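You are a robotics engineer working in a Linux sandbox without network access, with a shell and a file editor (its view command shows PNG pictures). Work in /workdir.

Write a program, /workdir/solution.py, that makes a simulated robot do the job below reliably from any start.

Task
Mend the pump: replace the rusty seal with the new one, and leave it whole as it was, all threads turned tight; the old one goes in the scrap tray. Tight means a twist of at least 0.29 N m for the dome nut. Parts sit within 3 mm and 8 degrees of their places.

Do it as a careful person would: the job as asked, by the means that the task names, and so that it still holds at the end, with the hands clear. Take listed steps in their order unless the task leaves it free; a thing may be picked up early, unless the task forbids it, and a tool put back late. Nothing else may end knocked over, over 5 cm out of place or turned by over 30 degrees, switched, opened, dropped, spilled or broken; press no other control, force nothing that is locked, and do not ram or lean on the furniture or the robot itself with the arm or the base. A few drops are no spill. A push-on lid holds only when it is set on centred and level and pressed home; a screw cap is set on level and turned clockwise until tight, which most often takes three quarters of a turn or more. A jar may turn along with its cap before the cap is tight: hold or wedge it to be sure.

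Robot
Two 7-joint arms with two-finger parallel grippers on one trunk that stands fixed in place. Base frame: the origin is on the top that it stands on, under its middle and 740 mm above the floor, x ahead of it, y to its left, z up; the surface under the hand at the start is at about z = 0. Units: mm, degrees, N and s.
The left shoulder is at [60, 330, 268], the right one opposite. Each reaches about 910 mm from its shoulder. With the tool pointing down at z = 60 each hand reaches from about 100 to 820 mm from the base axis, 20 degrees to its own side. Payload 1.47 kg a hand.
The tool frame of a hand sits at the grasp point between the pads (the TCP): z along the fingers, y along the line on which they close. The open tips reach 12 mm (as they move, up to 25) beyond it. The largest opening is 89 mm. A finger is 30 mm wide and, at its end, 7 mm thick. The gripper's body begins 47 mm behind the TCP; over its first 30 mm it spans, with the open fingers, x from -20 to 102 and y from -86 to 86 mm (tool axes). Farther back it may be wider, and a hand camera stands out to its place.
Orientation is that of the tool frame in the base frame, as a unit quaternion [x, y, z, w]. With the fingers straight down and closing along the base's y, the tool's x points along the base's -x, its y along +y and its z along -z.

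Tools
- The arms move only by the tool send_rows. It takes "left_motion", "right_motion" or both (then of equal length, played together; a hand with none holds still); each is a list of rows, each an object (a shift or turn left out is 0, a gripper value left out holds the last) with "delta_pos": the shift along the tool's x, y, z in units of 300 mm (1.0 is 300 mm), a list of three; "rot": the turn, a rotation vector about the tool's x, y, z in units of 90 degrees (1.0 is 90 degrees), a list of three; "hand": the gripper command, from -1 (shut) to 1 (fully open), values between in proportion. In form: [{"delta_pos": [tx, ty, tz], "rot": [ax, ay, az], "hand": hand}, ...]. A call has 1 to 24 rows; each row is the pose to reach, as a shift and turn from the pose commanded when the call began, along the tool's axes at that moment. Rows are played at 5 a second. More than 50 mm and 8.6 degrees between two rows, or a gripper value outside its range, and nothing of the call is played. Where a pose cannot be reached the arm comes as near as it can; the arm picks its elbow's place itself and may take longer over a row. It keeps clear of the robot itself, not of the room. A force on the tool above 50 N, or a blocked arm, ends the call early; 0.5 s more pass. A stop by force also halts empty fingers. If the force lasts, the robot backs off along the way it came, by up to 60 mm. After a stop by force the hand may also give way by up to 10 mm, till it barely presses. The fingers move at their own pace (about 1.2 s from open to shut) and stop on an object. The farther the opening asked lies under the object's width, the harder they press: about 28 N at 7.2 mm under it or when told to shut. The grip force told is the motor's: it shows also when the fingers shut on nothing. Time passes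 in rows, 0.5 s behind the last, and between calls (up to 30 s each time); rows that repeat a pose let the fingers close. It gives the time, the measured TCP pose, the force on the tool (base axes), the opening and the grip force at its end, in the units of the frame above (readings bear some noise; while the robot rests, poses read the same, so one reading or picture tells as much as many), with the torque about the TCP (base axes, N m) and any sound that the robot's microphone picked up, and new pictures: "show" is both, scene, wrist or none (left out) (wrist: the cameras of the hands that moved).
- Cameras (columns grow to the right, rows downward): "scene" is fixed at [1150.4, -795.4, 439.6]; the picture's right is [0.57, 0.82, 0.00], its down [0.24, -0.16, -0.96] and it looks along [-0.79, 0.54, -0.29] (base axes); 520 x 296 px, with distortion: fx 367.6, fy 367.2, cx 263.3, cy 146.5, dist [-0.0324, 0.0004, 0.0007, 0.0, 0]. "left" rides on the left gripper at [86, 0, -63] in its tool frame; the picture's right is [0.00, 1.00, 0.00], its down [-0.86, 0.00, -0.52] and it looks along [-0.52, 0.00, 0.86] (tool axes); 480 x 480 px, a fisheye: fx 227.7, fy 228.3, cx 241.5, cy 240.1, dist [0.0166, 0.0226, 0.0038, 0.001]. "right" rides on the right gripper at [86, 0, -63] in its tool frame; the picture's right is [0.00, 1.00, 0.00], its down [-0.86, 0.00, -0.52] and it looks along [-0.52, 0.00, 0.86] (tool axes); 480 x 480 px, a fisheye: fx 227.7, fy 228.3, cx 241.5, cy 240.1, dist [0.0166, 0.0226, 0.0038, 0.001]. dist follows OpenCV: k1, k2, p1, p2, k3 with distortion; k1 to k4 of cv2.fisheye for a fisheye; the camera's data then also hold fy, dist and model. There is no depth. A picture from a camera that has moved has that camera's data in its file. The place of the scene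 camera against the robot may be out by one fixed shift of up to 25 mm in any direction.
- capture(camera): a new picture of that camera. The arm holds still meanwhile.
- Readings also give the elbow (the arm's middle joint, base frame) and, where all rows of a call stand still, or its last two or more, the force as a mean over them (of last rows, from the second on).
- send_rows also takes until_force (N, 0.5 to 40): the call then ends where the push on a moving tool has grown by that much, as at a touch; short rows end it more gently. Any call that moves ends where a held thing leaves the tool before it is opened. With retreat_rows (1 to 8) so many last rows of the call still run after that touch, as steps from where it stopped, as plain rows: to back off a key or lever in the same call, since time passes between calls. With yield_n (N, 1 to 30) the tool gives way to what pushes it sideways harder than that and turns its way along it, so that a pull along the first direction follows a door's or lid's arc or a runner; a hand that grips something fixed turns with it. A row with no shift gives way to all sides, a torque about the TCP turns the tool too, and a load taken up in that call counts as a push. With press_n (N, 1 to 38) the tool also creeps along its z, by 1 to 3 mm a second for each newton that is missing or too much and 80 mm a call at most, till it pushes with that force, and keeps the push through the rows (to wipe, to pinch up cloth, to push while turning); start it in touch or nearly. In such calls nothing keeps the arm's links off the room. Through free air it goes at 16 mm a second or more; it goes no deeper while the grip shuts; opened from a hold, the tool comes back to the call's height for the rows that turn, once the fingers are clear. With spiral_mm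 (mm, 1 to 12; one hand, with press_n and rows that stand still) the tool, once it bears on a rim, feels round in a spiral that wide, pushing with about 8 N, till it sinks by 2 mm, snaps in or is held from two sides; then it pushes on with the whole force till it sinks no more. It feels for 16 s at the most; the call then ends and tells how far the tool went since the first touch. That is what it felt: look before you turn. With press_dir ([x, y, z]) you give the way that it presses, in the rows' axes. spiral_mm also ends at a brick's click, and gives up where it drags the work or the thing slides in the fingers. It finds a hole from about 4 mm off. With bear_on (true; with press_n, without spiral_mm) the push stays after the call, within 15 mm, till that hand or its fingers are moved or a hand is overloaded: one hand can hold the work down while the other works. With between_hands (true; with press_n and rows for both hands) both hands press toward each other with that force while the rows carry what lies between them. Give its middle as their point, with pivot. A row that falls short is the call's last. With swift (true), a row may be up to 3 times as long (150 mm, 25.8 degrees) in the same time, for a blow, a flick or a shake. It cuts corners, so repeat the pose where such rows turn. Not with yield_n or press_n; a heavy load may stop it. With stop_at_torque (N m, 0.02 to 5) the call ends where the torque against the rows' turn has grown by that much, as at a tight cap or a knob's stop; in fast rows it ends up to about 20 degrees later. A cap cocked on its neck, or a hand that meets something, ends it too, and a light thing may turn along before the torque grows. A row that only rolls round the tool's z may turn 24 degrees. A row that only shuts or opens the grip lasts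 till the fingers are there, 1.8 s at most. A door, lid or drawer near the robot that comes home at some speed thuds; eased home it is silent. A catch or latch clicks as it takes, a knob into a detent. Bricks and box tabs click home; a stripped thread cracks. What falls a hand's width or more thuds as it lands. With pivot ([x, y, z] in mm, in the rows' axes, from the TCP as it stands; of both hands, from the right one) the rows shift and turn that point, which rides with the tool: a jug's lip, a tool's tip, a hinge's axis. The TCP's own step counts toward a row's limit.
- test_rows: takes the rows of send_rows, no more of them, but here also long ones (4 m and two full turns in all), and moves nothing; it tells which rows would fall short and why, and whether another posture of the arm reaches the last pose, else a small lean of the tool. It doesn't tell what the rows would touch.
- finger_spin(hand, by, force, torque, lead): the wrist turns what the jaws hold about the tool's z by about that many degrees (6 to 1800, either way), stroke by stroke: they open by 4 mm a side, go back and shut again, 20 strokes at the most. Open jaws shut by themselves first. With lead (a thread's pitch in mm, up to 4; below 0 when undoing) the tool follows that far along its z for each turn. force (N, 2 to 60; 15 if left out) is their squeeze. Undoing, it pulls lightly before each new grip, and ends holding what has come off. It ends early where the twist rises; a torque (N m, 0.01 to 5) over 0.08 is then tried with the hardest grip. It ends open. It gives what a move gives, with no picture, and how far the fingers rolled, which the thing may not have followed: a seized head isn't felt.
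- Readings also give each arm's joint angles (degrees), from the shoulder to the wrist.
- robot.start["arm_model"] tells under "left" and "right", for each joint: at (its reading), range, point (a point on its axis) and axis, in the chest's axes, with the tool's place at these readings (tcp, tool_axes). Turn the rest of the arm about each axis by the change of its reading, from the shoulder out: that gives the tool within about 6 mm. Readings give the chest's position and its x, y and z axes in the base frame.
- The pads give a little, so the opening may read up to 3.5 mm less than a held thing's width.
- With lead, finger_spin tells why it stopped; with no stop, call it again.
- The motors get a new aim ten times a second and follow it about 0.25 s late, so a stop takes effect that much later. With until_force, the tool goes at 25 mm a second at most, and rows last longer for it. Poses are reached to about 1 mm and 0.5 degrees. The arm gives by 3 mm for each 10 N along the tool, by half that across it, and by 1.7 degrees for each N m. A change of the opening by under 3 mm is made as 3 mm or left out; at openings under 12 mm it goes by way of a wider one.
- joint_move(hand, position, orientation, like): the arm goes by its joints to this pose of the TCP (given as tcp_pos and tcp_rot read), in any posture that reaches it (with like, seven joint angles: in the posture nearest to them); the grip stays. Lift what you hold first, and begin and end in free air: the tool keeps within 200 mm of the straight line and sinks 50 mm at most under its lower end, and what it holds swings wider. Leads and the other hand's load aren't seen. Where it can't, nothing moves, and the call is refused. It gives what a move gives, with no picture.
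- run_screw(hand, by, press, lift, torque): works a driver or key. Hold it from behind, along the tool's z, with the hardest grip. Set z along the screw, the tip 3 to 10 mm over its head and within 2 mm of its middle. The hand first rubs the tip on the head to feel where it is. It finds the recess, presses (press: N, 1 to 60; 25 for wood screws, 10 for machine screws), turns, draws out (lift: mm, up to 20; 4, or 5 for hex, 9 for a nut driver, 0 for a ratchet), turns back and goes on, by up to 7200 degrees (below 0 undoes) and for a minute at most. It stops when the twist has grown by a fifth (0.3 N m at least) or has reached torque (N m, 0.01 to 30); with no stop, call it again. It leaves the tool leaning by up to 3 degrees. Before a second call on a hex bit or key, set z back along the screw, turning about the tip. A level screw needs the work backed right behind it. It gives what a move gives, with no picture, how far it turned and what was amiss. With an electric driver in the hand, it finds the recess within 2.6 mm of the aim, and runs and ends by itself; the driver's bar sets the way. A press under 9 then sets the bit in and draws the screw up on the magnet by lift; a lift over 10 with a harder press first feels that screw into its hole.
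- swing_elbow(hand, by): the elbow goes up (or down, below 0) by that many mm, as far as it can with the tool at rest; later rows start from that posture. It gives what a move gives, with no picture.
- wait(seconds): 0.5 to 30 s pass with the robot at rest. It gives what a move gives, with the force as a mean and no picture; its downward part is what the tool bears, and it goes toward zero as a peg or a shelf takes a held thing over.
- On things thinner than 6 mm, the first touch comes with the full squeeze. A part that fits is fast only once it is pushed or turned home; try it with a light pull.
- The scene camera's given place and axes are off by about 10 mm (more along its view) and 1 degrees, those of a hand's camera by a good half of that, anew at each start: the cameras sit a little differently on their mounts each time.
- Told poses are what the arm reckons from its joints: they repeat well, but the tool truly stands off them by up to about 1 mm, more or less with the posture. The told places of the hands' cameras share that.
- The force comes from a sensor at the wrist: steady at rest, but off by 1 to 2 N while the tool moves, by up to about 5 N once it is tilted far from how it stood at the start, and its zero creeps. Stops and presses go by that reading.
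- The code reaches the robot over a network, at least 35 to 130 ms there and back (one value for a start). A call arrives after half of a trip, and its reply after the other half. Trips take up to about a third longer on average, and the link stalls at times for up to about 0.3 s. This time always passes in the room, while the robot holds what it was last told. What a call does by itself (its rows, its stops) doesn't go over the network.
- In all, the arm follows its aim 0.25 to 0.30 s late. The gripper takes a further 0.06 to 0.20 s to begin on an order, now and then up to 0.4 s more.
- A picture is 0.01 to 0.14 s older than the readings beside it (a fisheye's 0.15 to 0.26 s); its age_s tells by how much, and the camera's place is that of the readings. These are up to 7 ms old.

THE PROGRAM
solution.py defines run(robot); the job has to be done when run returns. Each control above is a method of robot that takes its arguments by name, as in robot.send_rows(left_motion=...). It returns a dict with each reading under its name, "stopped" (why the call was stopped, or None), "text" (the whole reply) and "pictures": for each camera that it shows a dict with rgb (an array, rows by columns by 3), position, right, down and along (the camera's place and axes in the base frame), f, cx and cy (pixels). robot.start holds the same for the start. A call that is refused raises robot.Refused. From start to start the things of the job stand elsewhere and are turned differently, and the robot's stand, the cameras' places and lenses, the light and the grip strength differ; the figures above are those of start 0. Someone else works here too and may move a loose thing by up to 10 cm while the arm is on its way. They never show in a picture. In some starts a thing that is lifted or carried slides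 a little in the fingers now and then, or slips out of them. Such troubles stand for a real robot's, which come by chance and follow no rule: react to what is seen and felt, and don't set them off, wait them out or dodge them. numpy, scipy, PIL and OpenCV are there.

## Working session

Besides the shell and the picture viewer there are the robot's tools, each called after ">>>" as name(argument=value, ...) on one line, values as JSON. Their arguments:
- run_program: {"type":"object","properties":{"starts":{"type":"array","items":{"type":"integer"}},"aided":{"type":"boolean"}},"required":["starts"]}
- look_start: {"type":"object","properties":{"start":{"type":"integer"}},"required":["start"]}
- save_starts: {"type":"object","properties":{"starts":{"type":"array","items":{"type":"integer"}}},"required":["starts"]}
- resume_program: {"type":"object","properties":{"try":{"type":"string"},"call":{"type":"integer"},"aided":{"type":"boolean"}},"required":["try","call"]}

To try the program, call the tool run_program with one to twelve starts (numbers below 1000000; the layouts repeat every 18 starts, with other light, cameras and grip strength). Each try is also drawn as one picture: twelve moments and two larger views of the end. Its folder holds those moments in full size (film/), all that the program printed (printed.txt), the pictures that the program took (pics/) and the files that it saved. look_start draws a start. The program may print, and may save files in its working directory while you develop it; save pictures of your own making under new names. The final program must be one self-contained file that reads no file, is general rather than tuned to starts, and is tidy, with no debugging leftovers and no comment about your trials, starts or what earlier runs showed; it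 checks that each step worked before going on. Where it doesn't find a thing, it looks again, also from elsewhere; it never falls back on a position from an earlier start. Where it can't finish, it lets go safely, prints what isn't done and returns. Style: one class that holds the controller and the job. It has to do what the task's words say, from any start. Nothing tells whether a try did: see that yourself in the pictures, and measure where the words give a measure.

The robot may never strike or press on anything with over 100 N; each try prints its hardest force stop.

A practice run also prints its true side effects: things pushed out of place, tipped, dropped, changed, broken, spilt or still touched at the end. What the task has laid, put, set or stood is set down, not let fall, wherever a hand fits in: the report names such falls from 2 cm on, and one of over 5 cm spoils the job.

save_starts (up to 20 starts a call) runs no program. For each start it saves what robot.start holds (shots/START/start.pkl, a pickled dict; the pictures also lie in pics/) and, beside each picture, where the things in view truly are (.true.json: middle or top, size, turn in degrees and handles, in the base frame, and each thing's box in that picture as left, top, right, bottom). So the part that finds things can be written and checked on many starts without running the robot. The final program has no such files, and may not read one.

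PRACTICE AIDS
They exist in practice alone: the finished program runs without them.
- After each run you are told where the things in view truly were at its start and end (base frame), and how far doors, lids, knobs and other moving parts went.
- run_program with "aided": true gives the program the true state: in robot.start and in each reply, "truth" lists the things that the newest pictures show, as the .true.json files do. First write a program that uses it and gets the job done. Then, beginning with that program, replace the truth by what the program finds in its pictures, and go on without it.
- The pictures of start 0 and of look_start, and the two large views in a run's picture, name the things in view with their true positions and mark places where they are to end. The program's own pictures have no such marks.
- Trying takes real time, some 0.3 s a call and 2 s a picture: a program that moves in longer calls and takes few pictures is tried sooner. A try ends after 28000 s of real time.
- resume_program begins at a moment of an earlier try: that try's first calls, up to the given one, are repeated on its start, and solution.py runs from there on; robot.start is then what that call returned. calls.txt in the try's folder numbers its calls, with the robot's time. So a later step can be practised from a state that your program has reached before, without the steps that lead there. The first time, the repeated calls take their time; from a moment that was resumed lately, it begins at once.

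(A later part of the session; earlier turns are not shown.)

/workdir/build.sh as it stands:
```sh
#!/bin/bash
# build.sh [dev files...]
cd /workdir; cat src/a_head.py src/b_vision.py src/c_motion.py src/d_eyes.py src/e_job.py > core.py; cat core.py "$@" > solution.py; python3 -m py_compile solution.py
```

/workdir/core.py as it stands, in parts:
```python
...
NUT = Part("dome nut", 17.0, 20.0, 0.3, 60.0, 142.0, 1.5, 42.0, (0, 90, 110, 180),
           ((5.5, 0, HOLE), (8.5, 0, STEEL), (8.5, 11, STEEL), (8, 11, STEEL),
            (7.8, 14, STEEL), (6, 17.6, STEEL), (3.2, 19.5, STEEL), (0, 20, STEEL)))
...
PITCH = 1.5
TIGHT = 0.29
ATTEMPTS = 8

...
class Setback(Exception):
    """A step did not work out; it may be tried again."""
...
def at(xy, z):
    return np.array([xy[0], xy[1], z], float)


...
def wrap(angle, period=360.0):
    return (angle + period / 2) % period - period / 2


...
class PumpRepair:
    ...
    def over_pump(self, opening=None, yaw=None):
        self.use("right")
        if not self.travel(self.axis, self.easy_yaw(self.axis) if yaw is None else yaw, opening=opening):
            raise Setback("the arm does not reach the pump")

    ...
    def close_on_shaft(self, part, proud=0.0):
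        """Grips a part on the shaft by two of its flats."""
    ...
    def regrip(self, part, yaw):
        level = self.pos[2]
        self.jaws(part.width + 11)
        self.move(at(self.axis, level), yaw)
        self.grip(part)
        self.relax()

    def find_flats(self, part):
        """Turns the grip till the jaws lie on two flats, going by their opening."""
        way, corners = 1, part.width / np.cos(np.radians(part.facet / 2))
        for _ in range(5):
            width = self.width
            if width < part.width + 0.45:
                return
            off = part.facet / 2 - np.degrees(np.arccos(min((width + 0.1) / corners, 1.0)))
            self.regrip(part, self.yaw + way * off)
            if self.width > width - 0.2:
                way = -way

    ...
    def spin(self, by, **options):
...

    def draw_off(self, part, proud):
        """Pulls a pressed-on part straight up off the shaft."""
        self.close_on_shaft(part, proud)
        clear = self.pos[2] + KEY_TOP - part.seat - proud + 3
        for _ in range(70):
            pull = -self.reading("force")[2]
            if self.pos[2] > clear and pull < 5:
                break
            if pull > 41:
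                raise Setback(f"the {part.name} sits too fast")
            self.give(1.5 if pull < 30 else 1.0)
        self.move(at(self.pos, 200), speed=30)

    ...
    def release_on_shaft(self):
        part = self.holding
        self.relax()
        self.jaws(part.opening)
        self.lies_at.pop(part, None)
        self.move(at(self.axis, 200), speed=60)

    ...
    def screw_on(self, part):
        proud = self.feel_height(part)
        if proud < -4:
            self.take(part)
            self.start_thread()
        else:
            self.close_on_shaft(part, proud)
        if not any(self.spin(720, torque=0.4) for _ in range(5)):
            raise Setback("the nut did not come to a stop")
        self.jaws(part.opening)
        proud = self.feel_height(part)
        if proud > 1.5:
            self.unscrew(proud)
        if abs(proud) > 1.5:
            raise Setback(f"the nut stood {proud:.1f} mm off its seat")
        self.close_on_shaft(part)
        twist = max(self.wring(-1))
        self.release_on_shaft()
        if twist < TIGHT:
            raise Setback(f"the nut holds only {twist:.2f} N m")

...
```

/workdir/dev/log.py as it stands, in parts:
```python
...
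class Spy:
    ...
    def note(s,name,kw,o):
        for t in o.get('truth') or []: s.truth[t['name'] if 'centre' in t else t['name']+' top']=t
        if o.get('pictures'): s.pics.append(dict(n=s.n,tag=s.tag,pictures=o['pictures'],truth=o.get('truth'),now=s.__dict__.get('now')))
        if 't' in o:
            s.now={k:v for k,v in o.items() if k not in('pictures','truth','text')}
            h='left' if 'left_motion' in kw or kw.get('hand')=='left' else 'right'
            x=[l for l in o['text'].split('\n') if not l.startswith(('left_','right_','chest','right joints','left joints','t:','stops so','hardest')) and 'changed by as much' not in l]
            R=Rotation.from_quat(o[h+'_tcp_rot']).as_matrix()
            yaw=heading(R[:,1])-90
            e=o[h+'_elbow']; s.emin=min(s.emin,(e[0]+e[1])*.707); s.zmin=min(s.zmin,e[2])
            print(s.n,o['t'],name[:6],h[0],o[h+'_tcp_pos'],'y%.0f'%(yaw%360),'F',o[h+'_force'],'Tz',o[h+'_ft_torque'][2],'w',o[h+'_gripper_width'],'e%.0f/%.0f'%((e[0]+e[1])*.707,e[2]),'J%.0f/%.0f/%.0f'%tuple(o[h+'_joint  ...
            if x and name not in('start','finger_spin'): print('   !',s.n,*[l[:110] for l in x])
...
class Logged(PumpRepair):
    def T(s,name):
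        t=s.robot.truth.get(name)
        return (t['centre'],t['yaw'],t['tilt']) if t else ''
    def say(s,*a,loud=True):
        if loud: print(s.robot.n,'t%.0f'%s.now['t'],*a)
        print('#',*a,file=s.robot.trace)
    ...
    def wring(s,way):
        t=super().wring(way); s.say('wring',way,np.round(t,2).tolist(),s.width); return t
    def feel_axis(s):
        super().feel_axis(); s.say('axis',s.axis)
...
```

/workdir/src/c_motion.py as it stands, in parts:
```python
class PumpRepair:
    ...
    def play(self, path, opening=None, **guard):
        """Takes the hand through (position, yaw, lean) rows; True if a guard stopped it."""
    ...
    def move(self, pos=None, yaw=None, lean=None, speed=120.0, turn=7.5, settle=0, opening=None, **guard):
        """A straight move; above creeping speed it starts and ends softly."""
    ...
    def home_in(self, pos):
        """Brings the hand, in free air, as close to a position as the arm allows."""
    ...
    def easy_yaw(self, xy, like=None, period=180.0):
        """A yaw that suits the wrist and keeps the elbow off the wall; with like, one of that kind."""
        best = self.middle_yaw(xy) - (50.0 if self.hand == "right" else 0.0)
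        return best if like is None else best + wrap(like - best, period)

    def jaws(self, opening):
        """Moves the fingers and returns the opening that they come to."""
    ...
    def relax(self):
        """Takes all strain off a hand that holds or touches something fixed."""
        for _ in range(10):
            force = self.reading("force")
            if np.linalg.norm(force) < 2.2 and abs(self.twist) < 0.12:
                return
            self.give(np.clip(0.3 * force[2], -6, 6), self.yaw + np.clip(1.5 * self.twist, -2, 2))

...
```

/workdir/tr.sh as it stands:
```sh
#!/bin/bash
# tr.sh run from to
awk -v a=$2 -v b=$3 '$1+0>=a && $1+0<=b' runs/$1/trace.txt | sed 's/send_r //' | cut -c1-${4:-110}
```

```bash
cd /workdir && ./tr.sh 035_start21 5 45 100; echo; ./tr.sh 032_start21 479 527 100
```

```text
5 1165.7 r [389.0, -248.0, 194.4] y135 F [0.9, 0.6, -0.6] Tz 0.0 w 41.5 e-221/554 J-10/-25/22 l0 
6 1166.7 r [390.0, -247.5, 194.6] y135 F [1.0, 0.4, -0.7] Tz 0.01 w 41.5 e-221/554 J-10/-25/22 l-0 
7 1168.8 r [389.5, -246.8, 168.9] y135 F [1.0, 0.3, -0.7] Tz 0.01 w 41.5 e-213/557 J-10/-23/23 l-0 
8 1169.9 r [389.5, -246.9, 169.2] y135 F [1.0, 0.1, -0.5] Tz 0.01 w 41.5 e-213/557 J-10/-23/23 l-0 
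9 1170.9 r [389.5, -248.2, 168.2] y135 F [1.0, 0.6, -0.7] Tz 0.0 w 41.5 e-214/557 J-10/-23/23 l0 
10 1172.0 r [388.4, -247.6, 169.2] y135 F [1.0, 0.5, -0.5] Tz 0.0 w 41.5 e-215/556 J-10/-23/23 l0 
11 1173.0 r [390.3, -247.7, 168.0] y135 F [0.8, 0.4, -0.5] Tz 0.01 w 41.5 e-213/557 J-10/-22/23 l-0 
12 1174.0 r [389.9, -248.2, 167.9] y135 F [-0.9, -1.1, -0.2] Tz 0.0 w 19.5 e-213/557 J-10/-22/23 l-0
13 1175.5 r [390.6, -247.5, 167.9] y135 F [0.8, 0.3, -0.5] Tz 0.0 w 28.5 e-212/557 J-10/-22/23 l-0 
14 1177.0 r [388.9, -247.2, 167.8] y162 F [1.1, 0.4, -0.8] Tz 0.01 w 28.5 e-220/558 J-5/-22/18 l-0 
15 1178.6 r [389.0, -247.4, 167.3] y162 F [1.0, -0.3, -0.7] Tz 0.12 w 18.0 e-219/558 J-5/-22/18 l-0 
16 1179.7 r [389.0, -247.4, 167.3] y162 F [-1.5, -1.7, 0.4] Tz 0.11 w 17.7 e-219/558 J-5/-22/18 l-0 
17 1180.7 r [389.0, -247.4, 167.3] y162 F [1.2, 0.5, -0.8] Tz 0.12 w 17.7 e-219/558 J-5/-22/18 l-0 
18 1181.8 r [389.0, -247.4, 167.3] y163 F [0.8, 0.3, -0.7] Tz 0.12 w 17.7 e-219/558 J-5/-22/18 l-0 
19 1182.9 r [389.0, -247.4, 167.3] y163 F [1.0, 0.5, -0.7] Tz 0.14 w 17.7 e-219/558 J-5/-22/18 l-0 
20 1184.0 r [389.1, -247.4, 167.3] y163 F [-1.3, -1.6, 0.4] Tz 0.15 w 17.7 e-219/558 J-5/-22/18 l-0 
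21 1185.0 r [389.1, -247.4, 167.3] y163 F [-1.6, -1.7, 0.4] Tz 0.18 w 17.7 e-218/558 J-5/-22/18 l-0 
22 1186.1 r [389.1, -247.4, 167.3] y163 F [0.7, 0.4, -0.6] Tz 0.14 w 17.7 e-218/558 J-5/-22/18 l-0 
23 1187.1 r [389.1, -247.4, 167.3] y164 F [0.9, 0.2, -0.5] Tz 0.17 w 17.7 e-219/559 J-5/-22/18 l-0 
24 1188.2 r [389.1, -247.4, 167.3] y164 F [1.0, 0.6, -0.8] Tz 0.16 w 17.7 e-219/559 J-5/-22/18 l-0 
25 1189.2 r [389.2, -247.4, 167.3] y164 F [-4.4, 0.0, 3.2] Tz 0.17 w 17.7 e-218/559 J-5/-22/18 l-0 
26 1190.9 r [389.4, -247.5, 167.5] y164 F [1.0, 0.7, -0.8] Tz 0.01 w 27.6 e-218/559 J-5/-22/18 l-0 
27 1191.8 r [389.5, -247.5, 167.5] y169 F [0.9, 0.7, -0.7] Tz 0.01 w 27.6 e-220/559 J-4/-22/17 l-0 
28 1193.4 r [389.6, -247.6, 167.5] y169 F [1.2, 0.1, -0.7] Tz -0.23 w 17.1 e-220/559 J-4/-22/17 l-0 
29 1194.5 r [389.6, -247.5, 167.5] y169 F [-1.2, -1.5, 0.5] Tz -0.13 w 17.1 e-219/559 J-4/-22/17 l-0
30 1195.8 r [389.6, -247.5, 167.5] y169 F [1.1, 0.1, -0.6] Tz 0.08 w 17.1 e-220/559 J-4/-22/18 l-0 
31 1197.0 r [389.6, -247.6, 167.4] y169 F [1.0, 0.6, -0.8] Tz 0.0 w 28.5 e-219/559 J-4/-22/18 l-0 
32 1199.3 r [389.9, -246.8, 167.1] y229 F [0.9, 0.6, -0.5] Tz 0.0 w 28.5 e-230/560 J6/-21/8 l0 
33 1201.0 r [390.0, -246.8, 167.1] y229 F [0.7, -0.1, -0.2] Tz -0.04 w 17.1 e-230/560 J6/-21/8 l-0 
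34 1202.4 r [390.0, -246.8, 167.1] y229 F [0.8, 0.6, -0.6] Tz 0.0 w 28.5 e-230/560 J6/-21/8 l-0 
35 1206.3 r [389.9, -247.1, 166.7] y108 F [0.9, 0.7, -0.5] Tz 0.01 w 28.5 e-209/556 J-13/-23/26 l-0 
36 1208.0 r [389.4, -247.2, 167.1] y108 F [-1.7, 0.1, 1.2] Tz 0.03 w 17.1 e-209/556 J-13/-23/26 l-0 
37 1209.5 r [389.4, -247.3, 167.1] y108 F [0.7, 0.7, -0.5] Tz 0.0 w 28.5 e-209/556 J-13/-23/26 l-0 
38 1211.7 r [389.2, -246.8, 167.1] y169 F [0.7, 0.6, -0.8] Tz 0.0 w 28.5 e-222/559 J-2/-22/16 l0 
39 1213.3 r [389.1, -247.3, 167.2] y168 F [-1.4, -1.6, 0.5] Tz 0.1 w 17.1 e-222/559 J-2/-22/16 l-0 
40 1214.6 r [389.1, -247.5, 167.1] y169 F [0.6, 0.0, -0.4] Tz -0.14 w 17.1 e-222/559 J-2/-22/16 l-0 
41 1215.7 r [389.1, -247.5, 167.1] y170 F [-0.7, -1.7, 0.2] Tz -0.18 w 17.1 e-223/559 J-2/-22/16 l-0
42 1216.7 r [389.1, -247.5, 167.1] y170 F [0.6, -0.1, -0.6] Tz -0.2 w 17.1 e-223/559 J-2/-22/16 l-0 
43 1217.8 r [389.1, -247.5, 167.1] y171 F [0.7, 0.7, -0.5] Tz 0.05 w 17.1 e-223/559 J-2/-22/16 l-0 
44 1218.8 r [389.1, -247.4, 167.1] y171 F [-1.0, -1.4, 0.1] Tz -0.19 w 17.1 e-222/559 J-2/-22/16 l-0
45 1219.9 r [389.2, -247.5, 167.1] y172 F [0.6, 0.4, -0.2] Tz 0.08 w 17.1 e-222/559 J-2/-22/15 l-0 

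479 1071.6 finger r [389.4, -247.5, 168.4] y53 F [0.6, 0.3, -0.8] Tz 0.01 w 26.7 e-199/552 l0  finge
480 1072.7 r [389.4, -247.5, 168.4] y53 F [0.4, 0.2, -0.8] Tz 0.01 w 26.7 e-199/552 l0 
481 1105.2 finger r [389.3, -247.4, 167.5] y137 F [0.4, 0.1, -0.8] Tz 0.01 w 27.6 e-212/557 l-0 U fi
482 1106.3 r [389.2, -247.4, 167.4] y137 F [0.3, 0.1, -0.9] Tz 0.01 w 41.5 e-213/557 l0 
483 1107.5 r [388.9, -247.5, 200.0] y137 F [0.6, 0.3, -1.0] Tz 0.01 w 41.5 e-222/553 l-0 
484 1109.1 r [390.3, -247.6, 200.2] y144 F [0.5, 0.2, -1.0] Tz 0.01 w 0.0 e-223/554 l-0 
485 1110.2 r [390.2, -247.7, 200.2] y144 F [0.2, 0.1, -1.0] Tz 0.01 w 0.0 e-223/554 l-0 
486 1111.2 r [389.9, -247.7, 195.0] y144 F [0.5, 0.1, -1.0] Tz 0.01 w 0.0 e-222/555 l-0 
487 1112.8 r [390.2, -247.9, 185.9] y144 F [0.5, 0.3, -0.5] Tz 0.02 w 0.0 e-218/556 l-0 U
488 1113.9 r [390.0, -247.8, 185.9] y144 F [0.0, 0.5, -0.3] Tz 0.02 w 0.0 e-218/556 l-0 U
489 1115.0 r [389.1, -247.7, 200.0] y144 F [0.5, 0.3, -0.9] Tz 0.01 w 0.0 e-224/553 l0 
490 1116.0 r [390.1, -246.7, 199.6] y134 F [0.2, 0.4, -1.0] Tz 0.01 w 41.5 e-221/553 l0 
491 1117.1 r [390.0, -247.0, 199.7] y134 F [0.3, 0.4, -1.0] Tz 0.01 w 41.5 e-221/553 l0 
492 1118.2 r [389.8, -247.2, 194.6] y134 F [0.7, 0.2, -0.6] Tz 0.02 w 41.5 e-220/554 l0 
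493 1119.2 r [389.3, -248.1, 195.0] y134 F [0.6, 0.4, -0.8] Tz 0.01 w 41.5 e-220/553 l0 
494 1120.2 r [390.0, -247.5, 194.7] y134 F [0.7, 0.5, -0.8] Tz 0.01 w 41.5 e-220/554 l-0 
495 1121.3 r [389.8, -247.5, 195.9] y134 F [0.8, 0.2, -0.8] Tz 0.01 w 41.5 e-221/553 l0 
496 1123.3 r [389.9, -247.6, 168.8] y134 F [0.5, 0.2, -0.6] Tz 0.01 w 41.5 e-213/557 l0 
497 1124.4 r [389.9, -247.7, 168.9] y134 F [0.7, 0.2, -0.7] Tz 0.02 w 41.5 e-213/557 l0 
498 1126.1 r [389.8, -247.9, 167.8] y134 F [2.6, 1.0, -1.0] Tz -0.07 w 19.5 e-213/557 l0 
499 1127.1 r [389.8, -247.9, 167.8] y134 F [0.7, 0.5, -0.9] Tz -0.01 w 19.5 e-213/557 l0 
500 1128.4 r [389.8, -247.9, 167.7] y134 F [1.0, 0.3, -1.0] Tz 0.02 w 28.5 e-213/557 l0 
501 1129.9 r [389.7, -247.9, 167.8] y161 F [0.5, 0.6, -0.8] Tz 0.01 w 28.5 e-218/558 l0 
502 1131.3 r [389.8, -247.7, 167.8] y161 F [0.6, 1.1, -0.6] Tz 0.16 w 18.0 e-218/558 l0 
503 1132.4 r [389.8, -247.7, 167.8] y161 F [1.2, 1.5, -0.9] Tz 0.15 w 18.0 e-218/558 l0 
504 1133.5 r [389.8, -247.7, 167.8] y162 F [-0.3, 0.7, 1.5] Tz 0.13 w 18.0 e-218/558 l0 
505 1134.5 r [389.8, -247.7, 167.7] y162 F [1.2, 0.9, -0.7] Tz 0.18 w 18.0 e-219/558 l0 
506 1135.6 r [389.8, -247.7, 167.7] y162 F [0.6, 0.5, -1.0] Tz 0.14 w 18.0 e-219/558 l0 
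507 1136.6 r [389.8, -247.7, 167.7] y162 F [-0.5, 0.1, 2.2] Tz 0.18 w 18.0 e-219/558 l0 
508 1137.7 r [389.8, -247.7, 167.7] y163 F [0.7, 0.3, -0.2] Tz 0.14 w 18.0 e-219/558 l0 
509 1138.7 r [389.8, -247.7, 167.7] y163 F [0.6, 0.2, -0.7] Tz 0.1 w 18.0 e-219/558 l0 
510 1140.2 r [389.8, -247.7, 167.7] y163 F [0.6, 0.5, -0.9] Tz 0.01 w 27.6 e-219/558 l0 
511 1141.0 r [389.0, -248.2, 167.7] y170 F [0.9, 0.3, -0.8] Tz 0.01 w 27.6 e-221/558 l0 
512 1142.7 r [389.3, -247.6, 167.7] y170 F [0.7, 3.2, -0.6] Tz -0.02 w 17.1 e-221/558 l0 
513 1143.8 r [389.3, -247.6, 167.7] y170 F [0.5, 0.8, -0.6] Tz -0.01 w 17.1 e-221/558 l0 
514 1144.8 r [389.3, -247.6, 167.7] y168 F [0.0, 0.2, -0.3] Tz 0.2 w 16.7 e-221/558 l0 
515 1146.1 r [389.3, -247.6, 167.7] y167 F [1.1, 0.2, -0.6] Tz 0.29 w 17.1 e-220/558 l0 
516 1147.2 r [389.3, -247.6, 167.7] y165 F [0.7, 0.0, -1.1] Tz 0.3 w 17.7 e-220/558 l0 
517 1148.2 r [389.2, -247.5, 167.7] y163 F [0.7, 0.3, -1.0] Tz 0.3 w 18.0 e-220/558 l0 
518 1149.3 r [389.3, -247.5, 167.7] y161 F [0.1, 0.0, -0.8] Tz 0.32 w 18.0 e-219/558 l0 
519 1150.3 r [389.3, -247.5, 167.6] y159 F [1.1, 0.5, -1.0] Tz 0.27 w 18.3 e-219/558 l0 
520 1151.4 r [389.6, -247.7, 167.6] y157 F [-1.7, -2.2, 0.6] Tz 0.3 w 18.3 e-217/558 l-0 
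521 1152.4 r [389.8, -247.8, 167.6] y155 F [0.2, -1.0, -0.3] Tz 0.23 w 18.9 e-217/558 l-0 
522 1153.5 r [389.7, -247.8, 167.6] y154 F [0.7, -0.7, -0.7] Tz 0.2 w 18.9 e-217/558 l-0 
523 1154.5 r [389.7, -247.7, 167.6] y155 F [-0.1, -0.2, 1.6] Tz 0.15 w 18.9 e-217/558 l-0 
524 1155.6 r [389.7, -247.7, 167.6] y155 F [0.4, 0.0, -0.5] Tz 0.06 w 18.9 e-217/558 l-0 
525 1157.3 r [389.8, -247.7, 167.6] y155 F [0.8, 0.4, -1.0] Tz 0.01 w 41.5 e-217/558 l-0 
526 1158.9 r [389.3, -247.8, 200.0] y155 F [1.0, 0.7, -1.0] Tz 0.01 w 41.5 e-227/555 l-0 
527 1159.8 r [389.4, -247.7, 199.7] y155 F [1.1, 0.5, -0.9] Tz 0.01 w 41.5 e-228/554 l0 
```

```bash
cd /workdir && cat > dev/s7.py <<'EOF'
class Scenario(Logged):
    def gauge(s,t):
        s.robot.capture(camera='right'); s.say(t,'nut',s.T('dome nut')[1],'imp',s.T('impeller')[1],'pump',s.T('coolant pump')[1])
    def main(s):
        s.hand='right'; s.axis=np.array([389.5,-247.6]); s.pump_yaw=45.; s.relief=np.zeros(s.bench.shape[:2],np.float32)
        s.gauge('begin')
        s.over_pump(42.,165.); s.home_in(at(s.axis,195)); s.home_in(at(s.axis,167.7))
        for k in range(3):
            s.regrip(NUT,165.); s.play([(s.aim['right'][0],s.yaw-22,0.)]); s.say('T',s.twist,s.width); s.jaws(28); s.gauge('fast')
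        for tq in (0.5,0.5,0.8,0.8):
            s.spin(120,torque=tq); s.say(s.now['stopped'],[l for l in s.now['text'].split('\n') if 'roll' in l or 'heard' in l or 'twist' in l]); s.gauge('spin %.1f'%tq)
        s.jaws(42); s.move(at(s.axis,200))
EOF
./build.sh dev/log.py dev/s7.py
```

```text
(no output)
```

>>> resume_program(try="032_start21", call=545, aided=true)

```text
start 21: the program ran to its end; ended at 1252 s after 41 calls; force stops 0; side effects: none; picture: runs/036_start21/film.png
truly, at the start (base frame, mm): new seal middle [366.0, 30.0, 21.0], turned -177.0 degrees; impeller middle [389.0, -247.0, 133.0], turned 135.0 degrees; dome nut middle [389.0, -247.0, 152.0], turned 135.0 degrees; rusty seal middle [389.0, -247.0, 115.0], turned 135.0 degrees; scrap tray top [537.0, -481.0, 4.0], turned 135.0 degrees; leaflet middle [334.0, -604.0, 133.0], turned 123.0 degrees; coolant pump middle [389.0, -247.0, 76.0], turned 135.0 degrees; scrap tray middle [537.0, -481.0, 14.0], turned 135.0 degrees; spares board middle [294.0, -24.0, 6.0], turned 138.0 degrees; pump spanner middle [620.0, -366.0, 25.0], turned 134.0 degrees; spanner rest middle [620.0, -366.0, 11.0], turned 134.0 degrees
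truly, at the end (base frame, mm): new seal middle [389.0, -247.0, 115.0], turned 114.0 degrees; impeller middle [389.0, -247.0, 133.0], turned 135.0 degrees; dome nut middle [389.0, -247.0, 152.0], turned 98.0 degrees; rusty seal middle [538.0, -481.0, 13.0], turned 135.0 degrees; scrap tray top [538.0, -481.0, 4.0], turned 135.0 degrees; coolant pump middle [389.0, -247.0, 76.0], turned 135.0 degrees; pump spanner middle [620.0, -366.0, 25.0], turned 134.0 degrees; spares board middle [294.0, -24.0, 6.0], turned 138.0 degrees; spanner rest middle [620.0, -366.0, 11.0], turned 134.0 degrees; scrap tray middle [538.0, -481.0, 14.0], turned 135.0 degrees; leaflet middle [334.0, -604.0, 133.0], turned 123.0 degrees
1 t1160 begin nut 107.0 imp 135.0 pump 135.0
9 t1170 T 0.14 19.5
11 t1171 fast nut 107.0 imp 135.0 pump 135.0
16 t1177 T 0.2 19.5
18 t1178 fast nut 106.0 imp 135.0 pump 135.0
22 t1184 T 0.24 19.2
24 t1185 fast nut 104.0 imp 135.0 pump 135.0
26 t1195 None []
27 t1195 spin 0.5 nut 98.0 imp 135.0 pump 135.0
32 t1215 None []
33 t1215 spin 0.5 nut 98.0 imp 135.0 pump 135.0
35 t1232 None []
36 t1232 spin 0.8 nut 98.0 imp 135.0 pump 135.0
38 t1249 None []
39 t1249 spin 0.8 nut 98.0 imp 135.0 pump 135.0
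elbow min -229 z 540 t 1252.2 calls 41 cpu 1
```

```bash
cd /workdir; grep -v '^#  test' runs/036_start21/trace.txt | sed 's/send_r //' | cut -c1-200 | tail -42; tail -3 solution.py | cut -c1-120
```

```text
7 1167.9 r [389.5, -247.7, 167.2] y165 F [1.0, 0.7, 0.1] Tz 0.18 w 17.1 e-219/559 J-4/-22/18 l-0 
8 1168.9 r [389.5, -247.6, 167.2] y165 F [0.8, 0.7, -0.5] Tz 0.09 w 17.1 e-219/559 J-4/-22/18 l-0 
9 1169.8 r [389.5, -247.7, 167.1] y144 F [0.7, 0.5, -0.8] Tz 0.14 w 19.5 e-215/558 J-8/-22/21 l-0 
# T 0.14 19.5
10 1171.0 r [389.5, -247.7, 167.1] y143 F [0.7, 0.2, -0.7] Tz 0.01 w 28.5 e-215/558 J-8/-22/21 l-0 
# fast nut 107.0 imp 135.0 pump 135.0
12 1172.2 r [389.5, -247.7, 167.1] y143 F [0.9, 0.5, -0.7] Tz 0.02 w 28.5 e-215/558 J-8/-22/21 l-0 
13 1173.5 r [389.2, -247.9, 166.8] y165 F [0.8, 0.2, -0.7] Tz 0.01 w 28.5 e-221/558 J-4/-22/17 l-0 
14 1175.2 r [389.3, -247.7, 167.0] y165 F [0.9, 0.5, -0.1] Tz 0.15 w 17.1 e-221/558 J-4/-22/17 l-0 
15 1176.2 r [389.3, -247.7, 167.0] y165 F [1.4, 0.5, -0.6] Tz 0.04 w 17.1 e-221/558 J-4/-22/17 l-0 
16 1177.0 r [389.3, -247.6, 167.0] y144 F [0.9, 0.9, -0.8] Tz 0.2 w 19.5 e-217/558 J-8/-22/21 l-0 
# T 0.2 19.5
17 1178.5 r [389.3, -247.6, 166.9] y144 F [0.9, 0.6, -0.8] Tz 0.01 w 28.5 e-217/558 J-8/-22/21 l-0 
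# fast nut 106.0 imp 135.0 pump 135.0
19 1179.6 r [389.3, -247.6, 166.9] y144 F [0.9, 0.5, -0.7] Tz 0.01 w 28.5 e-217/558 J-8/-22/21 l-0 
20 1180.9 r [389.2, -247.6, 166.8] y165 F [0.7, 0.7, -0.9] Tz 0.0 w 28.5 e-221/559 J-4/-22/17 l-0 
21 1182.6 r [389.2, -247.6, 167.0] y165 F [0.9, 0.2, -0.1] Tz -0.01 w 17.1 e-221/559 J-4/-22/17 l-0 
22 1183.5 r [389.2, -247.4, 166.9] y144 F [0.8, 0.4, -0.5] Tz 0.24 w 19.2 e-216/558 J-7/-22/21 l-0 
# T 0.24 19.2
23 1184.8 r [389.2, -247.4, 166.9] y143 F [0.8, 0.2, -0.5] Tz 0.01 w 28.5 e-216/558 J-7/-22/21 l-0 
# fast nut 104.0 imp 135.0 pump 135.0
25 1193.8 finger r [389.7, -247.5, 166.4] y23 F [0.9, 0.8, -0.7] Tz 0.0 w 30.1 e-193/550 J-24/-26/37 l-0  fingers rolled: 120.0 strokes: 2
26 1194.8 r [389.8, -247.4, 166.3] y23 F [0.9, 0.7, -0.7] Tz 0.0 w 30.1 e-192/550 J-25/-26/37 l0 
# None []
# spin 0.5 nut 98.0 imp 135.0 pump 135.0
28 1210.9 finger r [389.9, -247.2, 167.0] y23 F [0.8, 0.6, -0.8] Tz 0.01 w 28.8 e-185/545 J-30/-28/42 l-0  fingers rolled: 120.0 strokes: 2
29 1212.0 r [389.6, -248.0, 167.0] y23 F [0.9, 0.4, -0.9] Tz 0.0 w 28.8 e-184/546 J-30/-28/42 l0 
30 1213.0 r [390.0, -247.3, 167.2] y23 F [1.3, 0.6, -0.8] Tz 0.0 w 28.8 e-184/545 J-30/-28/42 l-0 
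31 1214.1 r [388.7, -248.2, 167.1] y23 F [1.2, 0.6, -0.7] Tz 0.01 w 28.8 e-184/546 J-30/-28/42 l0 
32 1215.1 r [389.7, -247.4, 167.0] y23 F [0.9, 0.3, -0.5] Tz 0.0 w 28.8 e-184/546 J-30/-28/42 l-0 
# None []
# spin 0.5 nut 98.0 imp 135.0 pump 135.0
34 1231.2 finger r [390.5, -246.8, 167.4] y22 F [0.9, 0.2, -0.9] Tz 0.0 w 28.8 e-184/544 J-30/-28/42 l-0  fingers rolled: 120.0 strokes: 2
35 1232.2 r [389.6, -247.6, 167.4] y22 F [0.7, 0.3, -0.8] Tz 0.0 w 28.8 e-183/545 J-30/-28/42 l-0 
# None []
# spin 0.8 nut 98.0 imp 135.0 pump 135.0
37 1248.3 finger r [390.2, -247.0, 167.0] y23 F [0.8, 0.6, -0.7] Tz 0.01 w 28.8 e-183/546 J-30/-28/42 l0  fingers rolled: 120.0 strokes: 2
38 1249.3 r [389.6, -247.9, 167.1] y23 F [1.1, 0.8, -1.0] Tz 0.01 w 28.8 e-185/545 J-30/-28/42 l-0 
# None []
# spin 0.8 nut 98.0 imp 135.0 pump 135.0
40 1250.9 r [389.5, -247.9, 167.1] y23 F [1.1, 1.0, -0.8] Tz 0.01 w 41.9 e-185/545 J-30/-28/42 l-0 
41 1252.2 r [389.5, -248.0, 200.5] y23 F [0.8, 0.7, -0.7] Tz 0.01 w 41.9 e-190/540 J-29/-31/39 l-0 
        for tq in (0.5,0.5,0.8,0.8):
            s.spin(120,torque=tq); s.say(s.now['stopped'],[l for l in s.now['text'].split('\n') if 'roll' in l or 'heard
        s.jaws(42); s.move(at(s.axis,200))
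```

```bash
cd /workdir && cat > dev/s7.py <<'EOF'
class Scenario(Logged):
    def gauge(s,*t):
        s.robot.capture(camera='right'); s.say(*t,'nut',s.T('dome nut')[1],'imp',s.T('impeller')[1]); return s.T('dome nut')[1]
    def onflats(s,n): s.regrip(NUT,165+wrap(n-165,60))
    def main(s):
        s.hand='right'; s.axis=np.array([389.5,-247.6]); s.pump_yaw=45.; s.relief=np.zeros(s.bench.shape[:2],np.float32)
        n=s.gauge('begin')
        s.over_pump(42.,165.); s.home_in(at(s.axis,195)); s.home_in(at(s.axis,167.7))
        for thr in (0.12,0.18,0.24,0.3,0.4):
            s.onflats(n); t0=s.twist; y=s.yaw
            st=s.move(yaw=s.yaw+(16 if thr<0.4 else 24),turn=1,stop_at_torque=thr); a=(s.yaw-y,s.twist,s.width); s.relax(); s.jaws(28)
            n=s.gauge('undo',thr,st,t0,np.round(a,2).tolist())
        for thr in (0.08,0.12,0.18,0.24,0.29,0.33,0.37,0.41,0.45):
            s.onflats(n); t0=s.twist; y=s.yaw
            st=s.move(yaw=s.yaw-24,turn=1,stop_at_torque=thr); a=(s.yaw-y,s.twist,s.width); s.relax(); s.jaws(28)
            n=s.gauge('tighten',thr,st,t0,np.round(a,2).tolist())
        for turn in (8,8,16,16,23,23):
            s.onflats(n); s.move(yaw=s.yaw-140,turn=turn); s.jaws(28)
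            n=s.gauge('roll',turn)
        s.jaws(42); s.move(at(s.axis,200))
EOF
./build.sh dev/log.py dev/s7.py
```

```text
(no output)
```

>>> resume_program(try="032_start21", call=545, aided=true)

```text
start 21: the program ran to its end; ended at 1363 s after 134 calls; force stops 0; side effects: none; picture: runs/037_start21/film.png
truly, at the start (base frame, mm): new seal middle [366.0, 30.0, 21.0], turned -177.0 degrees; impeller middle [389.0, -247.0, 133.0], turned 135.0 degrees; dome nut middle [389.0, -247.0, 152.0], turned 135.0 degrees; rusty seal middle [389.0, -247.0, 115.0], turned 135.0 degrees; scrap tray top [537.0, -481.0, 4.0], turned 135.0 degrees; leaflet middle [334.0, -604.0, 133.0], turned 123.0 degrees; coolant pump middle [389.0, -247.0, 76.0], turned 135.0 degrees; scrap tray middle [537.0, -481.0, 14.0], turned 135.0 degrees; spares board middle [294.0, -24.0, 6.0], turned 138.0 degrees; pump spanner middle [620.0, -366.0, 25.0], turned 134.0 degrees; spanner rest middle [620.0, -366.0, 11.0], turned 134.0 degrees
truly, at the end (base frame, mm): new seal middle [389.0, -247.0, 115.0], turned 113.0 degrees; impeller middle [389.0, -247.0, 133.0], turned 133.0 degrees; dome nut middle [389.0, -247.0, 152.0], turned 88.0 degrees; rusty seal middle [538.0, -481.0, 13.0], turned 135.0 degrees; scrap tray top [538.0, -481.0, 4.0], turned 135.0 degrees; coolant pump middle [389.0, -247.0, 76.0], turned 135.0 degrees; pump spanner middle [620.0, -366.0, 25.0], turned 134.0 degrees; spares board middle [294.0, -24.0, 6.0], turned 138.0 degrees; spanner rest middle [620.0, -366.0, 11.0], turned 134.0 degrees; scrap tray middle [538.0, -481.0, 14.0], turned 135.0 degrees; leaflet middle [334.0, -604.0, 133.0], turned 123.0 degrees
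ked; the commanded pose is now the measured one
10 t1170 undo 0.12 True 0.0 [0.94, 0.1, 17.1] nut 108.0 imp 135.0
   ! 14 stopped in row 3 (right hand): the torque grew by the amount asked; the commanded pose is now the measured one
16 t1176 undo 0.18 True -0.06 [0.41, 0.09, 17.1] nut 108.0 imp 136.0
   ! 20 stopped in row 5 (right hand): the torque grew by the amount asked; the commanded pose is now the measured one
22 t1183 undo 0.24 True 0.08 [3.4, -0.11, 17.1] nut 110.0 imp 136.0
29 t1195 undo 0.3 False 0.02 [16.0, -0.05, 17.1] nut 125.0 imp 136.0
35 t1205 undo 0.4 False -0.01 [24.0, 0.0, 16.7] nut 149.0 imp 136.0
   ! 39 stopped in row 19 (right hand): the torque grew by the amount asked; the commanded pose is now the measured on
41 t1216 tighten 0.08 True 0.0 [-18.03, 0.06, 16.7] nut 131.0 imp 136.0
   ! 45 stopped in row 11 (right hand): the torque grew by the amount asked; the commanded pose is now the measured on
49 t1229 tighten 0.12 True 0.0 [-9.17, -0.12, 16.7] nut 122.0 imp 136.0
   ! 54 stopped in row 3 (right hand): the torque grew by the amount asked; the commanded pose is now the measured one
56 t1236 tighten 0.18 True -0.07 [-1.54, -0.07, 16.7] nut 121.0 imp 136.0
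   ! 60 stopped in row 6 (right hand): the torque grew by the amount asked; the commanded pose is now the measured one
63 t1245 tighten 0.24 True -0.11 [-3.41, -0.16, 16.7] nut 118.0 imp 136.0
   ! 67 stopped in row 5 (right hand): the torque grew by the amount asked; the commanded pose is now the measured one
69 t1252 tighten 0.29 True -0.07 [-3.5, -0.06, 17.1] nut 115.0 imp 136.0
   ! 73 stopped in row 4 (right hand): the torque grew by the amount asked; the commanded pose is now the measured one
75 t1259 tighten 0.33 True 0.09 [-2.68, -0.03, 17.1] nut 114.0 imp 136.0
82 t1272 tighten 0.37 False -0.05 [-24.0, 0.27, 19.2] nut 109.0 imp 135.0
   ! 86 stopped in row 17 (right hand): the torque grew by the amount asked; the commanded pose is now the measured on
88 t1284 tighten 0.41 True -0.05 [-13.96, -0.05, 17.1] nut 97.0 imp 134.0
   ! 94 stopped in row 8 (right hand): the torque grew by the amount asked; the commanded pose is now the measured one
96 t1294 tighten 0.45 True 0.0 [-6.41, 0.03, 17.1] nut 93.0 imp 134.0
102 t1304 roll 8 nut 91.0 imp 134.0
108 t1316 roll 8 nut 90.0 imp 134.0
114 t1327 roll 16 nut 90.0 imp 134.0
120 t1338 roll 16 nut 88.0 imp 134.0
126 t1349 roll 23 nut 88.0 imp 134.0
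132 t1360 roll 23 nut 88.0 imp 133.0
elbow min -229 z 541 t 1362.6 calls 134 cpu 1
```

```bash
cd /workdir && python3 - <<'EOF'
from dev.ed import *
sub('a_head','TIGHT = 0.29\n','TIGHT, FIRM = 0.29, 0.42    # the least twist that the nut must hold, and the one aimed at\n')
sub('e_job','''    def draw_off(self''','''    def tighten(self):
        """Turns the seated nut on in slow strokes; returns a twist that it has been felt to hold."""
        self.close_on_shaft(NUT)
        flats = self.yaw
        for _ in range(6):
            self.regrip(NUT, self.easy_yaw(self.axis, flats - 3, NUT.facet) + NUT.facet)
            self.find_flats(NUT)
            flats = self.yaw
            if self.move(yaw=flats - 20, turn=1, stop_at_torque=FIRM - self.twist):
                return FIRM
            # the fingers have slipped, but each corner that they roll over takes the nut a little further
            self.move(yaw=flats - 130, turn=12)
        self.regrip(NUT, flats - 3)
        self.find_flats(NUT)
        return max(self.wring(-1))

    def draw_off(self''')
sub('e_job','''        if not any(self.spin(720, torque=0.4) for _ in range(5)):
            raise Setback("the nut did not come to a stop")
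''','''        for _ in range(5):
            if self.spin(720, torque=FIRM):
                break
''')
sub('e_job','''        self.close_on_shaft(part)
        twist = max(self.wring(-1))
''','''        twist = self.tighten()
''')
s=open('dev/log.py').read()
if 'def tighten' not in s:
    s=s.replace("    def feel_axis(s):","    def tighten(s):\n        n=s.robot.n; t=super().tighten(); s.say('tighten',t,'calls',s.robot.n-n,'yaw %.0f'%s.yaw); return t\n    def feel_axis(s):")
    s=s.replace("'changed by as much' not in l]","'changed by as much' not in l and 'grew by the amount' not in l and not (name=='swing_elbow' and 'out of reach' in l)]")
open('dev/log.py','w').write(s)
EOF
cat > dev/s7.py <<'EOF'
class Scenario(Logged):
    def gauge(s,*t):
        s.robot.capture(camera='right'); s.say(*t,'nut',s.T('dome nut')[1],'imp',s.T('impeller')[1]); return s.T('dome nut')[1]
    def main(s):
        s.hand='right'; s.axis=np.array([389.3,-247.5]); s.pump_yaw=45.; s.relief=np.zeros(s.bench.shape[:2],np.float32)
        s.gauge('begin')
        s.tighten(); s.release_on_shaft(); n=s.gauge('tight')
        s.close_on_shaft(NUT); s.gauge('gripped'); y=s.yaw
        st=s.move(yaw=s.yaw+14,turn=1,stop_at_torque=0.29+s.twist); s.say('undo stopped',st,s.yaw-y,s.width); s.release_on_shaft(); s.gauge('after undo')
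EOF
./build.sh dev/log.py dev/s7.py; tail -3 runs/026_start10/calls.txt; tail -3 runs/032_start35/calls.txt
```

```text
526 1113.0 s send_rows
527 1113.9 s send_rows
528 1116.6 s send_rows
495 1064.1 s send_rows
496 1064.9 s send_rows
497 1067.5 s send_rows
```

>>> resume_program(try="032_start21", call=545, aided=true)

```text
start 21: the program ran to its end; ended at 1238 s after 63 calls; force stops 0; side effects: none; picture: runs/038_start21/film.png
truly, at the start (base frame, mm): new seal middle [366.0, 30.0, 21.0], turned -177.0 degrees; impeller middle [389.0, -247.0, 133.0], turned 135.0 degrees; dome nut middle [389.0, -247.0, 152.0], turned 135.0 degrees; rusty seal middle [389.0, -247.0, 115.0], turned 135.0 degrees; scrap tray top [537.0, -481.0, 4.0], turned 135.0 degrees; leaflet middle [334.0, -604.0, 133.0], turned 123.0 degrees; coolant pump middle [389.0, -247.0, 76.0], turned 135.0 degrees; scrap tray middle [537.0, -481.0, 14.0], turned 135.0 degrees; spares board middle [294.0, -24.0, 6.0], turned 138.0 degrees; pump spanner middle [620.0, -366.0, 25.0], turned 134.0 degrees; spanner rest middle [620.0, -366.0, 11.0], turned 134.0 degrees
truly, at the end (base frame, mm): new seal middle [389.0, -247.0, 115.0], turned 114.0 degrees; impeller middle [389.0, -247.0, 133.0], turned 135.0 degrees; dome nut middle [389.0, -247.0, 152.0], turned 107.0 degrees; rusty seal middle [538.0, -481.0, 13.0], turned 135.0 degrees; scrap tray top [538.0, -481.0, 4.0], turned 135.0 degrees; coolant pump middle [389.0, -247.0, 76.0], turned 135.0 degrees; pump spanner middle [620.0, -366.0, 25.0], turned 134.0 degrees; spares board middle [294.0, -24.0, 6.0], turned 138.0 degrees; spanner rest middle [620.0, -366.0, 11.0], turned 134.0 degrees;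 scrap tray middle [538.0, -481.0, 14.0], turned 135.0 degrees; leaflet middle [334.0, -604.0, 133.0], turned 123.0 degrees
1 t1160 begin nut 107.0 imp 135.0
34 t1201 tighten 0.42 calls 33 yaw 225
37 t1204 tight nut 107.0 imp 135.0
59 t1232 gripped nut 106.0 imp 135.0
60 t1235 undo stopped True 4.175913564865482 17.1
63 t1238 after undo nut 107.0 imp 135.0
elbow min -241 z 553 t 1237.7 calls 63 cpu 1
```

```bash
cd /workdir && ./tr.sh 038_start21 22 63 100; echo; ./tr.sh 037_start21 78 97 100
```

```text
22 1187.6 r [389.4, -247.2, 168.7] y222 F [0.7, 0.9, -1.1] Tz 0.0 w 28.5 e-230/560 J5/-21/9 l0 
23 1189.3 r [389.6, -247.4, 168.7] y222 F [1.3, 0.0, -1.1] Tz 0.12 w 17.7 e-230/560 J5/-21/9 l0 
24 1190.3 r [389.6, -247.4, 168.7] y222 F [1.3, -0.1, -1.0] Tz 0.13 w 17.7 e-230/560 J5/-21/9 l0 
25 1191.4 r [389.6, -247.4, 168.7] y222 F [1.3, 0.0, -0.9] Tz 0.14 w 17.7 e-230/560 J5/-21/9 l0 
26 1192.4 r [389.6, -247.3, 168.7] y222 F [0.2, 0.1, 1.6] Tz 0.2 w 17.7 e-230/560 J5/-21/9 l-0 
27 1193.5 r [389.6, -247.3, 168.7] y223 F [1.1, 0.4, -0.6] Tz 0.26 w 17.7 e-230/560 J5/-21/9 l-0 
28 1194.5 r [389.7, -247.3, 168.7] y223 F [0.0, 0.4, 1.7] Tz 0.18 w 17.7 e-230/560 J5/-21/9 l-0 
29 1195.7 r [389.6, -247.3, 168.7] y223 F [0.8, 0.7, -0.6] Tz 0.27 w 17.7 e-231/560 J5/-21/9 l-0 
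30 1196.8 r [389.6, -247.3, 168.7] y224 F [0.8, 0.6, -0.7] Tz 0.14 w 17.7 e-231/560 J5/-21/9 l-0 
31 1197.8 r [389.6, -247.3, 168.7] y224 F [0.9, 0.7, -0.9] Tz 0.14 w 17.7 e-231/560 J5/-21/9 l-0 
32 1198.9 r [389.8, -247.4, 168.6] y224 F [-0.1, 0.7, 1.4] Tz 0.24 w 17.1 e-230/560 J5/-21/8 l-0 
33 1199.9 r [389.8, -247.4, 168.6] y224 F [1.0, 0.8, -0.6] Tz 0.2 w 17.1 e-230/560 J6/-21/8 l-0 
34 1201.0 r [389.8, -247.3, 168.6] y225 F [0.3, 0.4, -0.6] Tz 0.05 w 17.1 e-230/560 J6/-21/8 l-0 U
35 1202.1 r [389.8, -247.3, 168.6] y224 F [0.6, 0.5, -1.0] Tz 0.01 w 42.5 e-230/560 J5/-21/8 l-0 
36 1203.7 r [389.4, -247.3, 200.8] y224 F [0.7, 0.9, -0.8] Tz 0.0 w 42.5 e-241/557 J6/-24/8 l-0 
38 1208.3 r [389.2, -248.2, 199.0] y135 F [0.5, 0.6, -0.9] Tz 0.0 w 42.5 e-222/553 J-10/-26/22 l0 
39 1209.3 r [389.2, -248.1, 198.9] y135 F [0.8, 0.8, -0.8] Tz 0.0 w 42.5 e-222/553 J-10/-26/22 l0 
40 1210.4 r [388.8, -247.3, 194.3] y135 F [1.1, 0.7, -0.7] Tz 0.01 w 42.5 e-221/554 J-10/-25/22 l0 
41 1211.4 r [389.9, -247.9, 194.2] y135 F [0.9, 0.5, -0.6] Tz 0.01 w 42.5 e-221/554 J-10/-25/22 l0 
42 1212.5 r [389.1, -247.4, 195.5] y135 F [0.8, 0.5, -0.8] Tz 0.0 w 42.5 e-222/554 J-10/-25/22 l0 
43 1214.5 r [389.7, -247.2, 169.2] y135 F [1.3, 0.4, -0.6] Tz 0.01 w 42.5 e-214/557 J-10/-23/23 l0 
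44 1215.6 r [389.6, -247.3, 169.4] y135 F [1.2, 0.5, -0.7] Tz 0.01 w 42.5 e-214/557 J-10/-23/23 l0 
45 1216.7 r [388.9, -248.1, 168.5] y135 F [1.0, 0.5, -0.7] Tz 0.0 w 42.5 e-214/557 J-10/-23/23 l0 
46 1217.7 r [389.6, -247.4, 168.4] y135 F [1.1, 0.6, -0.9] Tz 0.0 w 42.5 e-213/557 J-10/-23/23 l0 
47 1219.4 r [389.3, -247.7, 168.1] y135 F [1.0, 0.4, -0.3] Tz 0.01 w 19.5 e-216/557 J-9/-23/23 l-0 
48 1220.8 r [389.2, -247.7, 168.1] y135 F [1.0, 0.6, -0.5] Tz 0.01 w 28.5 e-216/557 J-9/-23/23 l-0 
49 1222.3 r [388.8, -247.4, 167.9] y162 F [1.2, 0.3, -0.7] Tz 0.0 w 28.5 e-221/558 J-5/-23/18 l0 
50 1223.9 r [389.2, -247.4, 167.9] y162 F [-0.2, -2.4, 0.1] Tz 0.12 w 17.7 e-220/558 J-5/-22/18 l0 
51 1225.0 r [389.2, -247.4, 167.9] y162 F [1.1, 0.3, -0.4] Tz 0.19 w 17.7 e-220/558 J-5/-22/18 l0 
52 1226.0 r [389.2, -247.4, 167.9] y163 F [0.7, 0.3, -0.5] Tz 0.13 w 17.7 e-220/558 J-5/-22/18 l0 
53 1227.1 r [389.2, -247.4, 167.9] y163 F [1.2, 0.6, -0.6] Tz 0.24 w 17.7 e-220/558 J-5/-22/18 l0 
54 1228.1 r [389.2, -247.4, 167.9] y163 F [1.2, 0.6, -0.5] Tz 0.21 w 17.7 e-220/558 J-5/-22/18 l0 
55 1229.2 r [389.3, -247.4, 167.9] y163 F [-2.5, -1.6, 2.7] Tz 0.15 w 17.7 e-220/558 J-4/-22/18 l0 
56 1230.2 r [389.3, -247.4, 167.9] y164 F [0.5, 0.2, 0.0] Tz 0.19 w 17.7 e-220/558 J-4/-22/18 l0 
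57 1231.3 r [389.3, -247.4, 167.9] y164 F [0.8, 0.4, -0.4] Tz 0.15 w 17.1 e-220/558 J-4/-22/18 l0 
58 1232.3 r [389.3, -247.4, 167.9] y164 F [1.0, 0.5, -0.7] Tz 0.06 w 17.1 e-220/558 J-4/-22/18 l0 
60 1235.0 r [389.6, -247.8, 168.0] y169 F [1.0, 0.4, -0.5] Tz 0.0 w 17.1 e-221/558 J-4/-22/17 l0 U
61 1236.1 r [389.6, -247.8, 167.9] y169 F [0.9, 0.6, -0.8] Tz 0.0 w 42.5 e-221/558 J-4/-22/17 l0 
62 1237.7 r [389.3, -247.3, 199.7] y168 F [0.7, 0.9, -0.8] Tz 0.0 w 42.5 e-230/556 J-4/-24/16 l-0 

78 1262.7 r [389.5, -247.6, 167.1] y174 F [1.6, 0.9, -0.7] Tz -0.05 w 17.1 e-223/559 J-2/-22/15 l0 
79 1270.1 r [389.5, -247.6, 167.0] y150 F [0.7, 0.5, -0.5] Tz 0.27 w 19.2 e-218/558 J-5/-22/19 l0 
80 1271.2 r [389.5, -247.6, 167.0] y150 F [0.6, 0.9, -0.5] Tz 0.01 w 19.2 e-218/558 J-5/-22/19 l0 
81 1272.4 r [389.5, -247.6, 166.9] y150 F [0.7, 0.8, -0.4] Tz 0.01 w 27.9 e-218/558 J-5/-22/19 l0 
83 1273.6 r [389.5, -247.6, 166.9] y150 F [0.6, 0.7, -0.5] Tz 0.0 w 27.9 e-218/558 J-5/-22/19 l0 
84 1274.8 r [389.5, -247.6, 166.9] y169 F [0.7, 0.7, -0.4] Tz 0.01 w 27.9 e-223/559 J-2/-22/16 l0 
85 1276.5 r [389.5, -247.6, 167.0] y169 F [1.5, 1.0, -0.6] Tz -0.05 w 16.7 e-223/559 J-2/-22/16 l0 
86 1282.3 r [389.3, -247.6, 167.0] y155 F [0.1, 0.5, 0.1] Tz -0.05 w 17.1 e-220/558 J-4/-22/18 l0 U 
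87 1283.8 r [389.3, -247.5, 166.9] y155 F [0.8, 0.5, -0.4] Tz 0.01 w 28.5 e-220/558 J-4/-22/18 l0 
89 1284.9 r [389.3, -247.6, 166.9] y155 F [0.8, 0.6, -0.3] Tz 0.01 w 28.5 e-220/558 J-4/-22/18 l0 
90 1285.8 r [389.3, -247.5, 166.9] y157 F [0.8, 0.6, -0.4] Tz 0.01 w 28.5 e-220/559 J-4/-22/17 l0 
91 1287.2 r [389.3, -247.6, 167.0] y157 F [0.8, 0.5, 0.2] Tz 0.14 w 17.1 e-220/559 J-4/-22/17 l0 
92 1288.3 r [389.3, -247.6, 167.0] y157 F [0.8, 0.6, -0.5] Tz -0.23 w 17.1 e-220/559 J-4/-22/17 l0 
93 1289.3 r [389.3, -247.6, 167.0] y157 F [0.8, 0.5, -0.1] Tz 0.0 w 17.1 e-220/559 J-4/-22/17 l0 
94 1293.0 r [389.2, -247.5, 167.0] y150 F [-0.3, 0.9, -0.9] Tz 0.03 w 17.1 e-218/558 J-5/-22/18 l-0 
95 1294.1 r [389.2, -247.5, 167.0] y150 F [0.8, 0.8, -0.8] Tz 0.02 w 28.5 e-218/558 J-5/-22/18 l-0 
97 1295.2 r [389.2, -247.4, 166.9] y150 F [0.8, 0.9, -0.7] Tz 0.01 w 28.5 e-218/558 J-5/-22/18 l-0 
```

```bash
cd /workdir && python3 - <<'EOF'
from dev.ed import *
sub('a_head','TIGHT, FIRM = 0.29, 0.42 ','TIGHT, FIRM = 0.29, 0.4  ')
cut('e_job','    def tighten(self):','    def draw_off(self','''    def tighten(self):
        """Turns the seated nut on in slow strokes; returns a twist that it has been felt to hold."""
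        self.close_on_shaft(NUT)
        flats, twists = self.yaw, []
        for _ in range(4):
            self.regrip(NUT, self.easy_yaw(self.axis, flats - 3, NUT.facet) + NUT.facet)
            self.find_flats(NUT)
            flats = self.yaw
            twists = self.wring(-1)
            if sorted(twists)[-2] > FIRM:
                break
            # the fingers slip, but each corner that they roll over takes the nut a little further
            self.move(yaw=flats - 130, turn=12)
        return max(twists)

''')
EOF
cat > dev/s7.py <<'EOF'
class Scenario(Logged):
    def gauge(s,*t):
        s.robot.capture(camera='right'); s.say(*t,'nut',s.T('dome nut')[1],'imp',s.T('impeller')[1]); return s.T('dome nut')[1]
    def wring(s,way):
        s.gauge('before'); t=super().wring(way); s.gauge('after'); return t
    def main(s):
        s.hand='right'; s.axis=np.array([389.3,-247.5]); s.pump_yaw=45.; s.relief=np.zeros(s.bench.shape[:2],np.float32)
        s.gauge('begin')
        s.tighten(); s.release_on_shaft(); n=s.gauge('tight')
        s.close_on_shaft(NUT); s.wring(1); s.release_on_shaft()
EOF
./build.sh dev/log.py dev/s7.py
```

```text
(no output)
```

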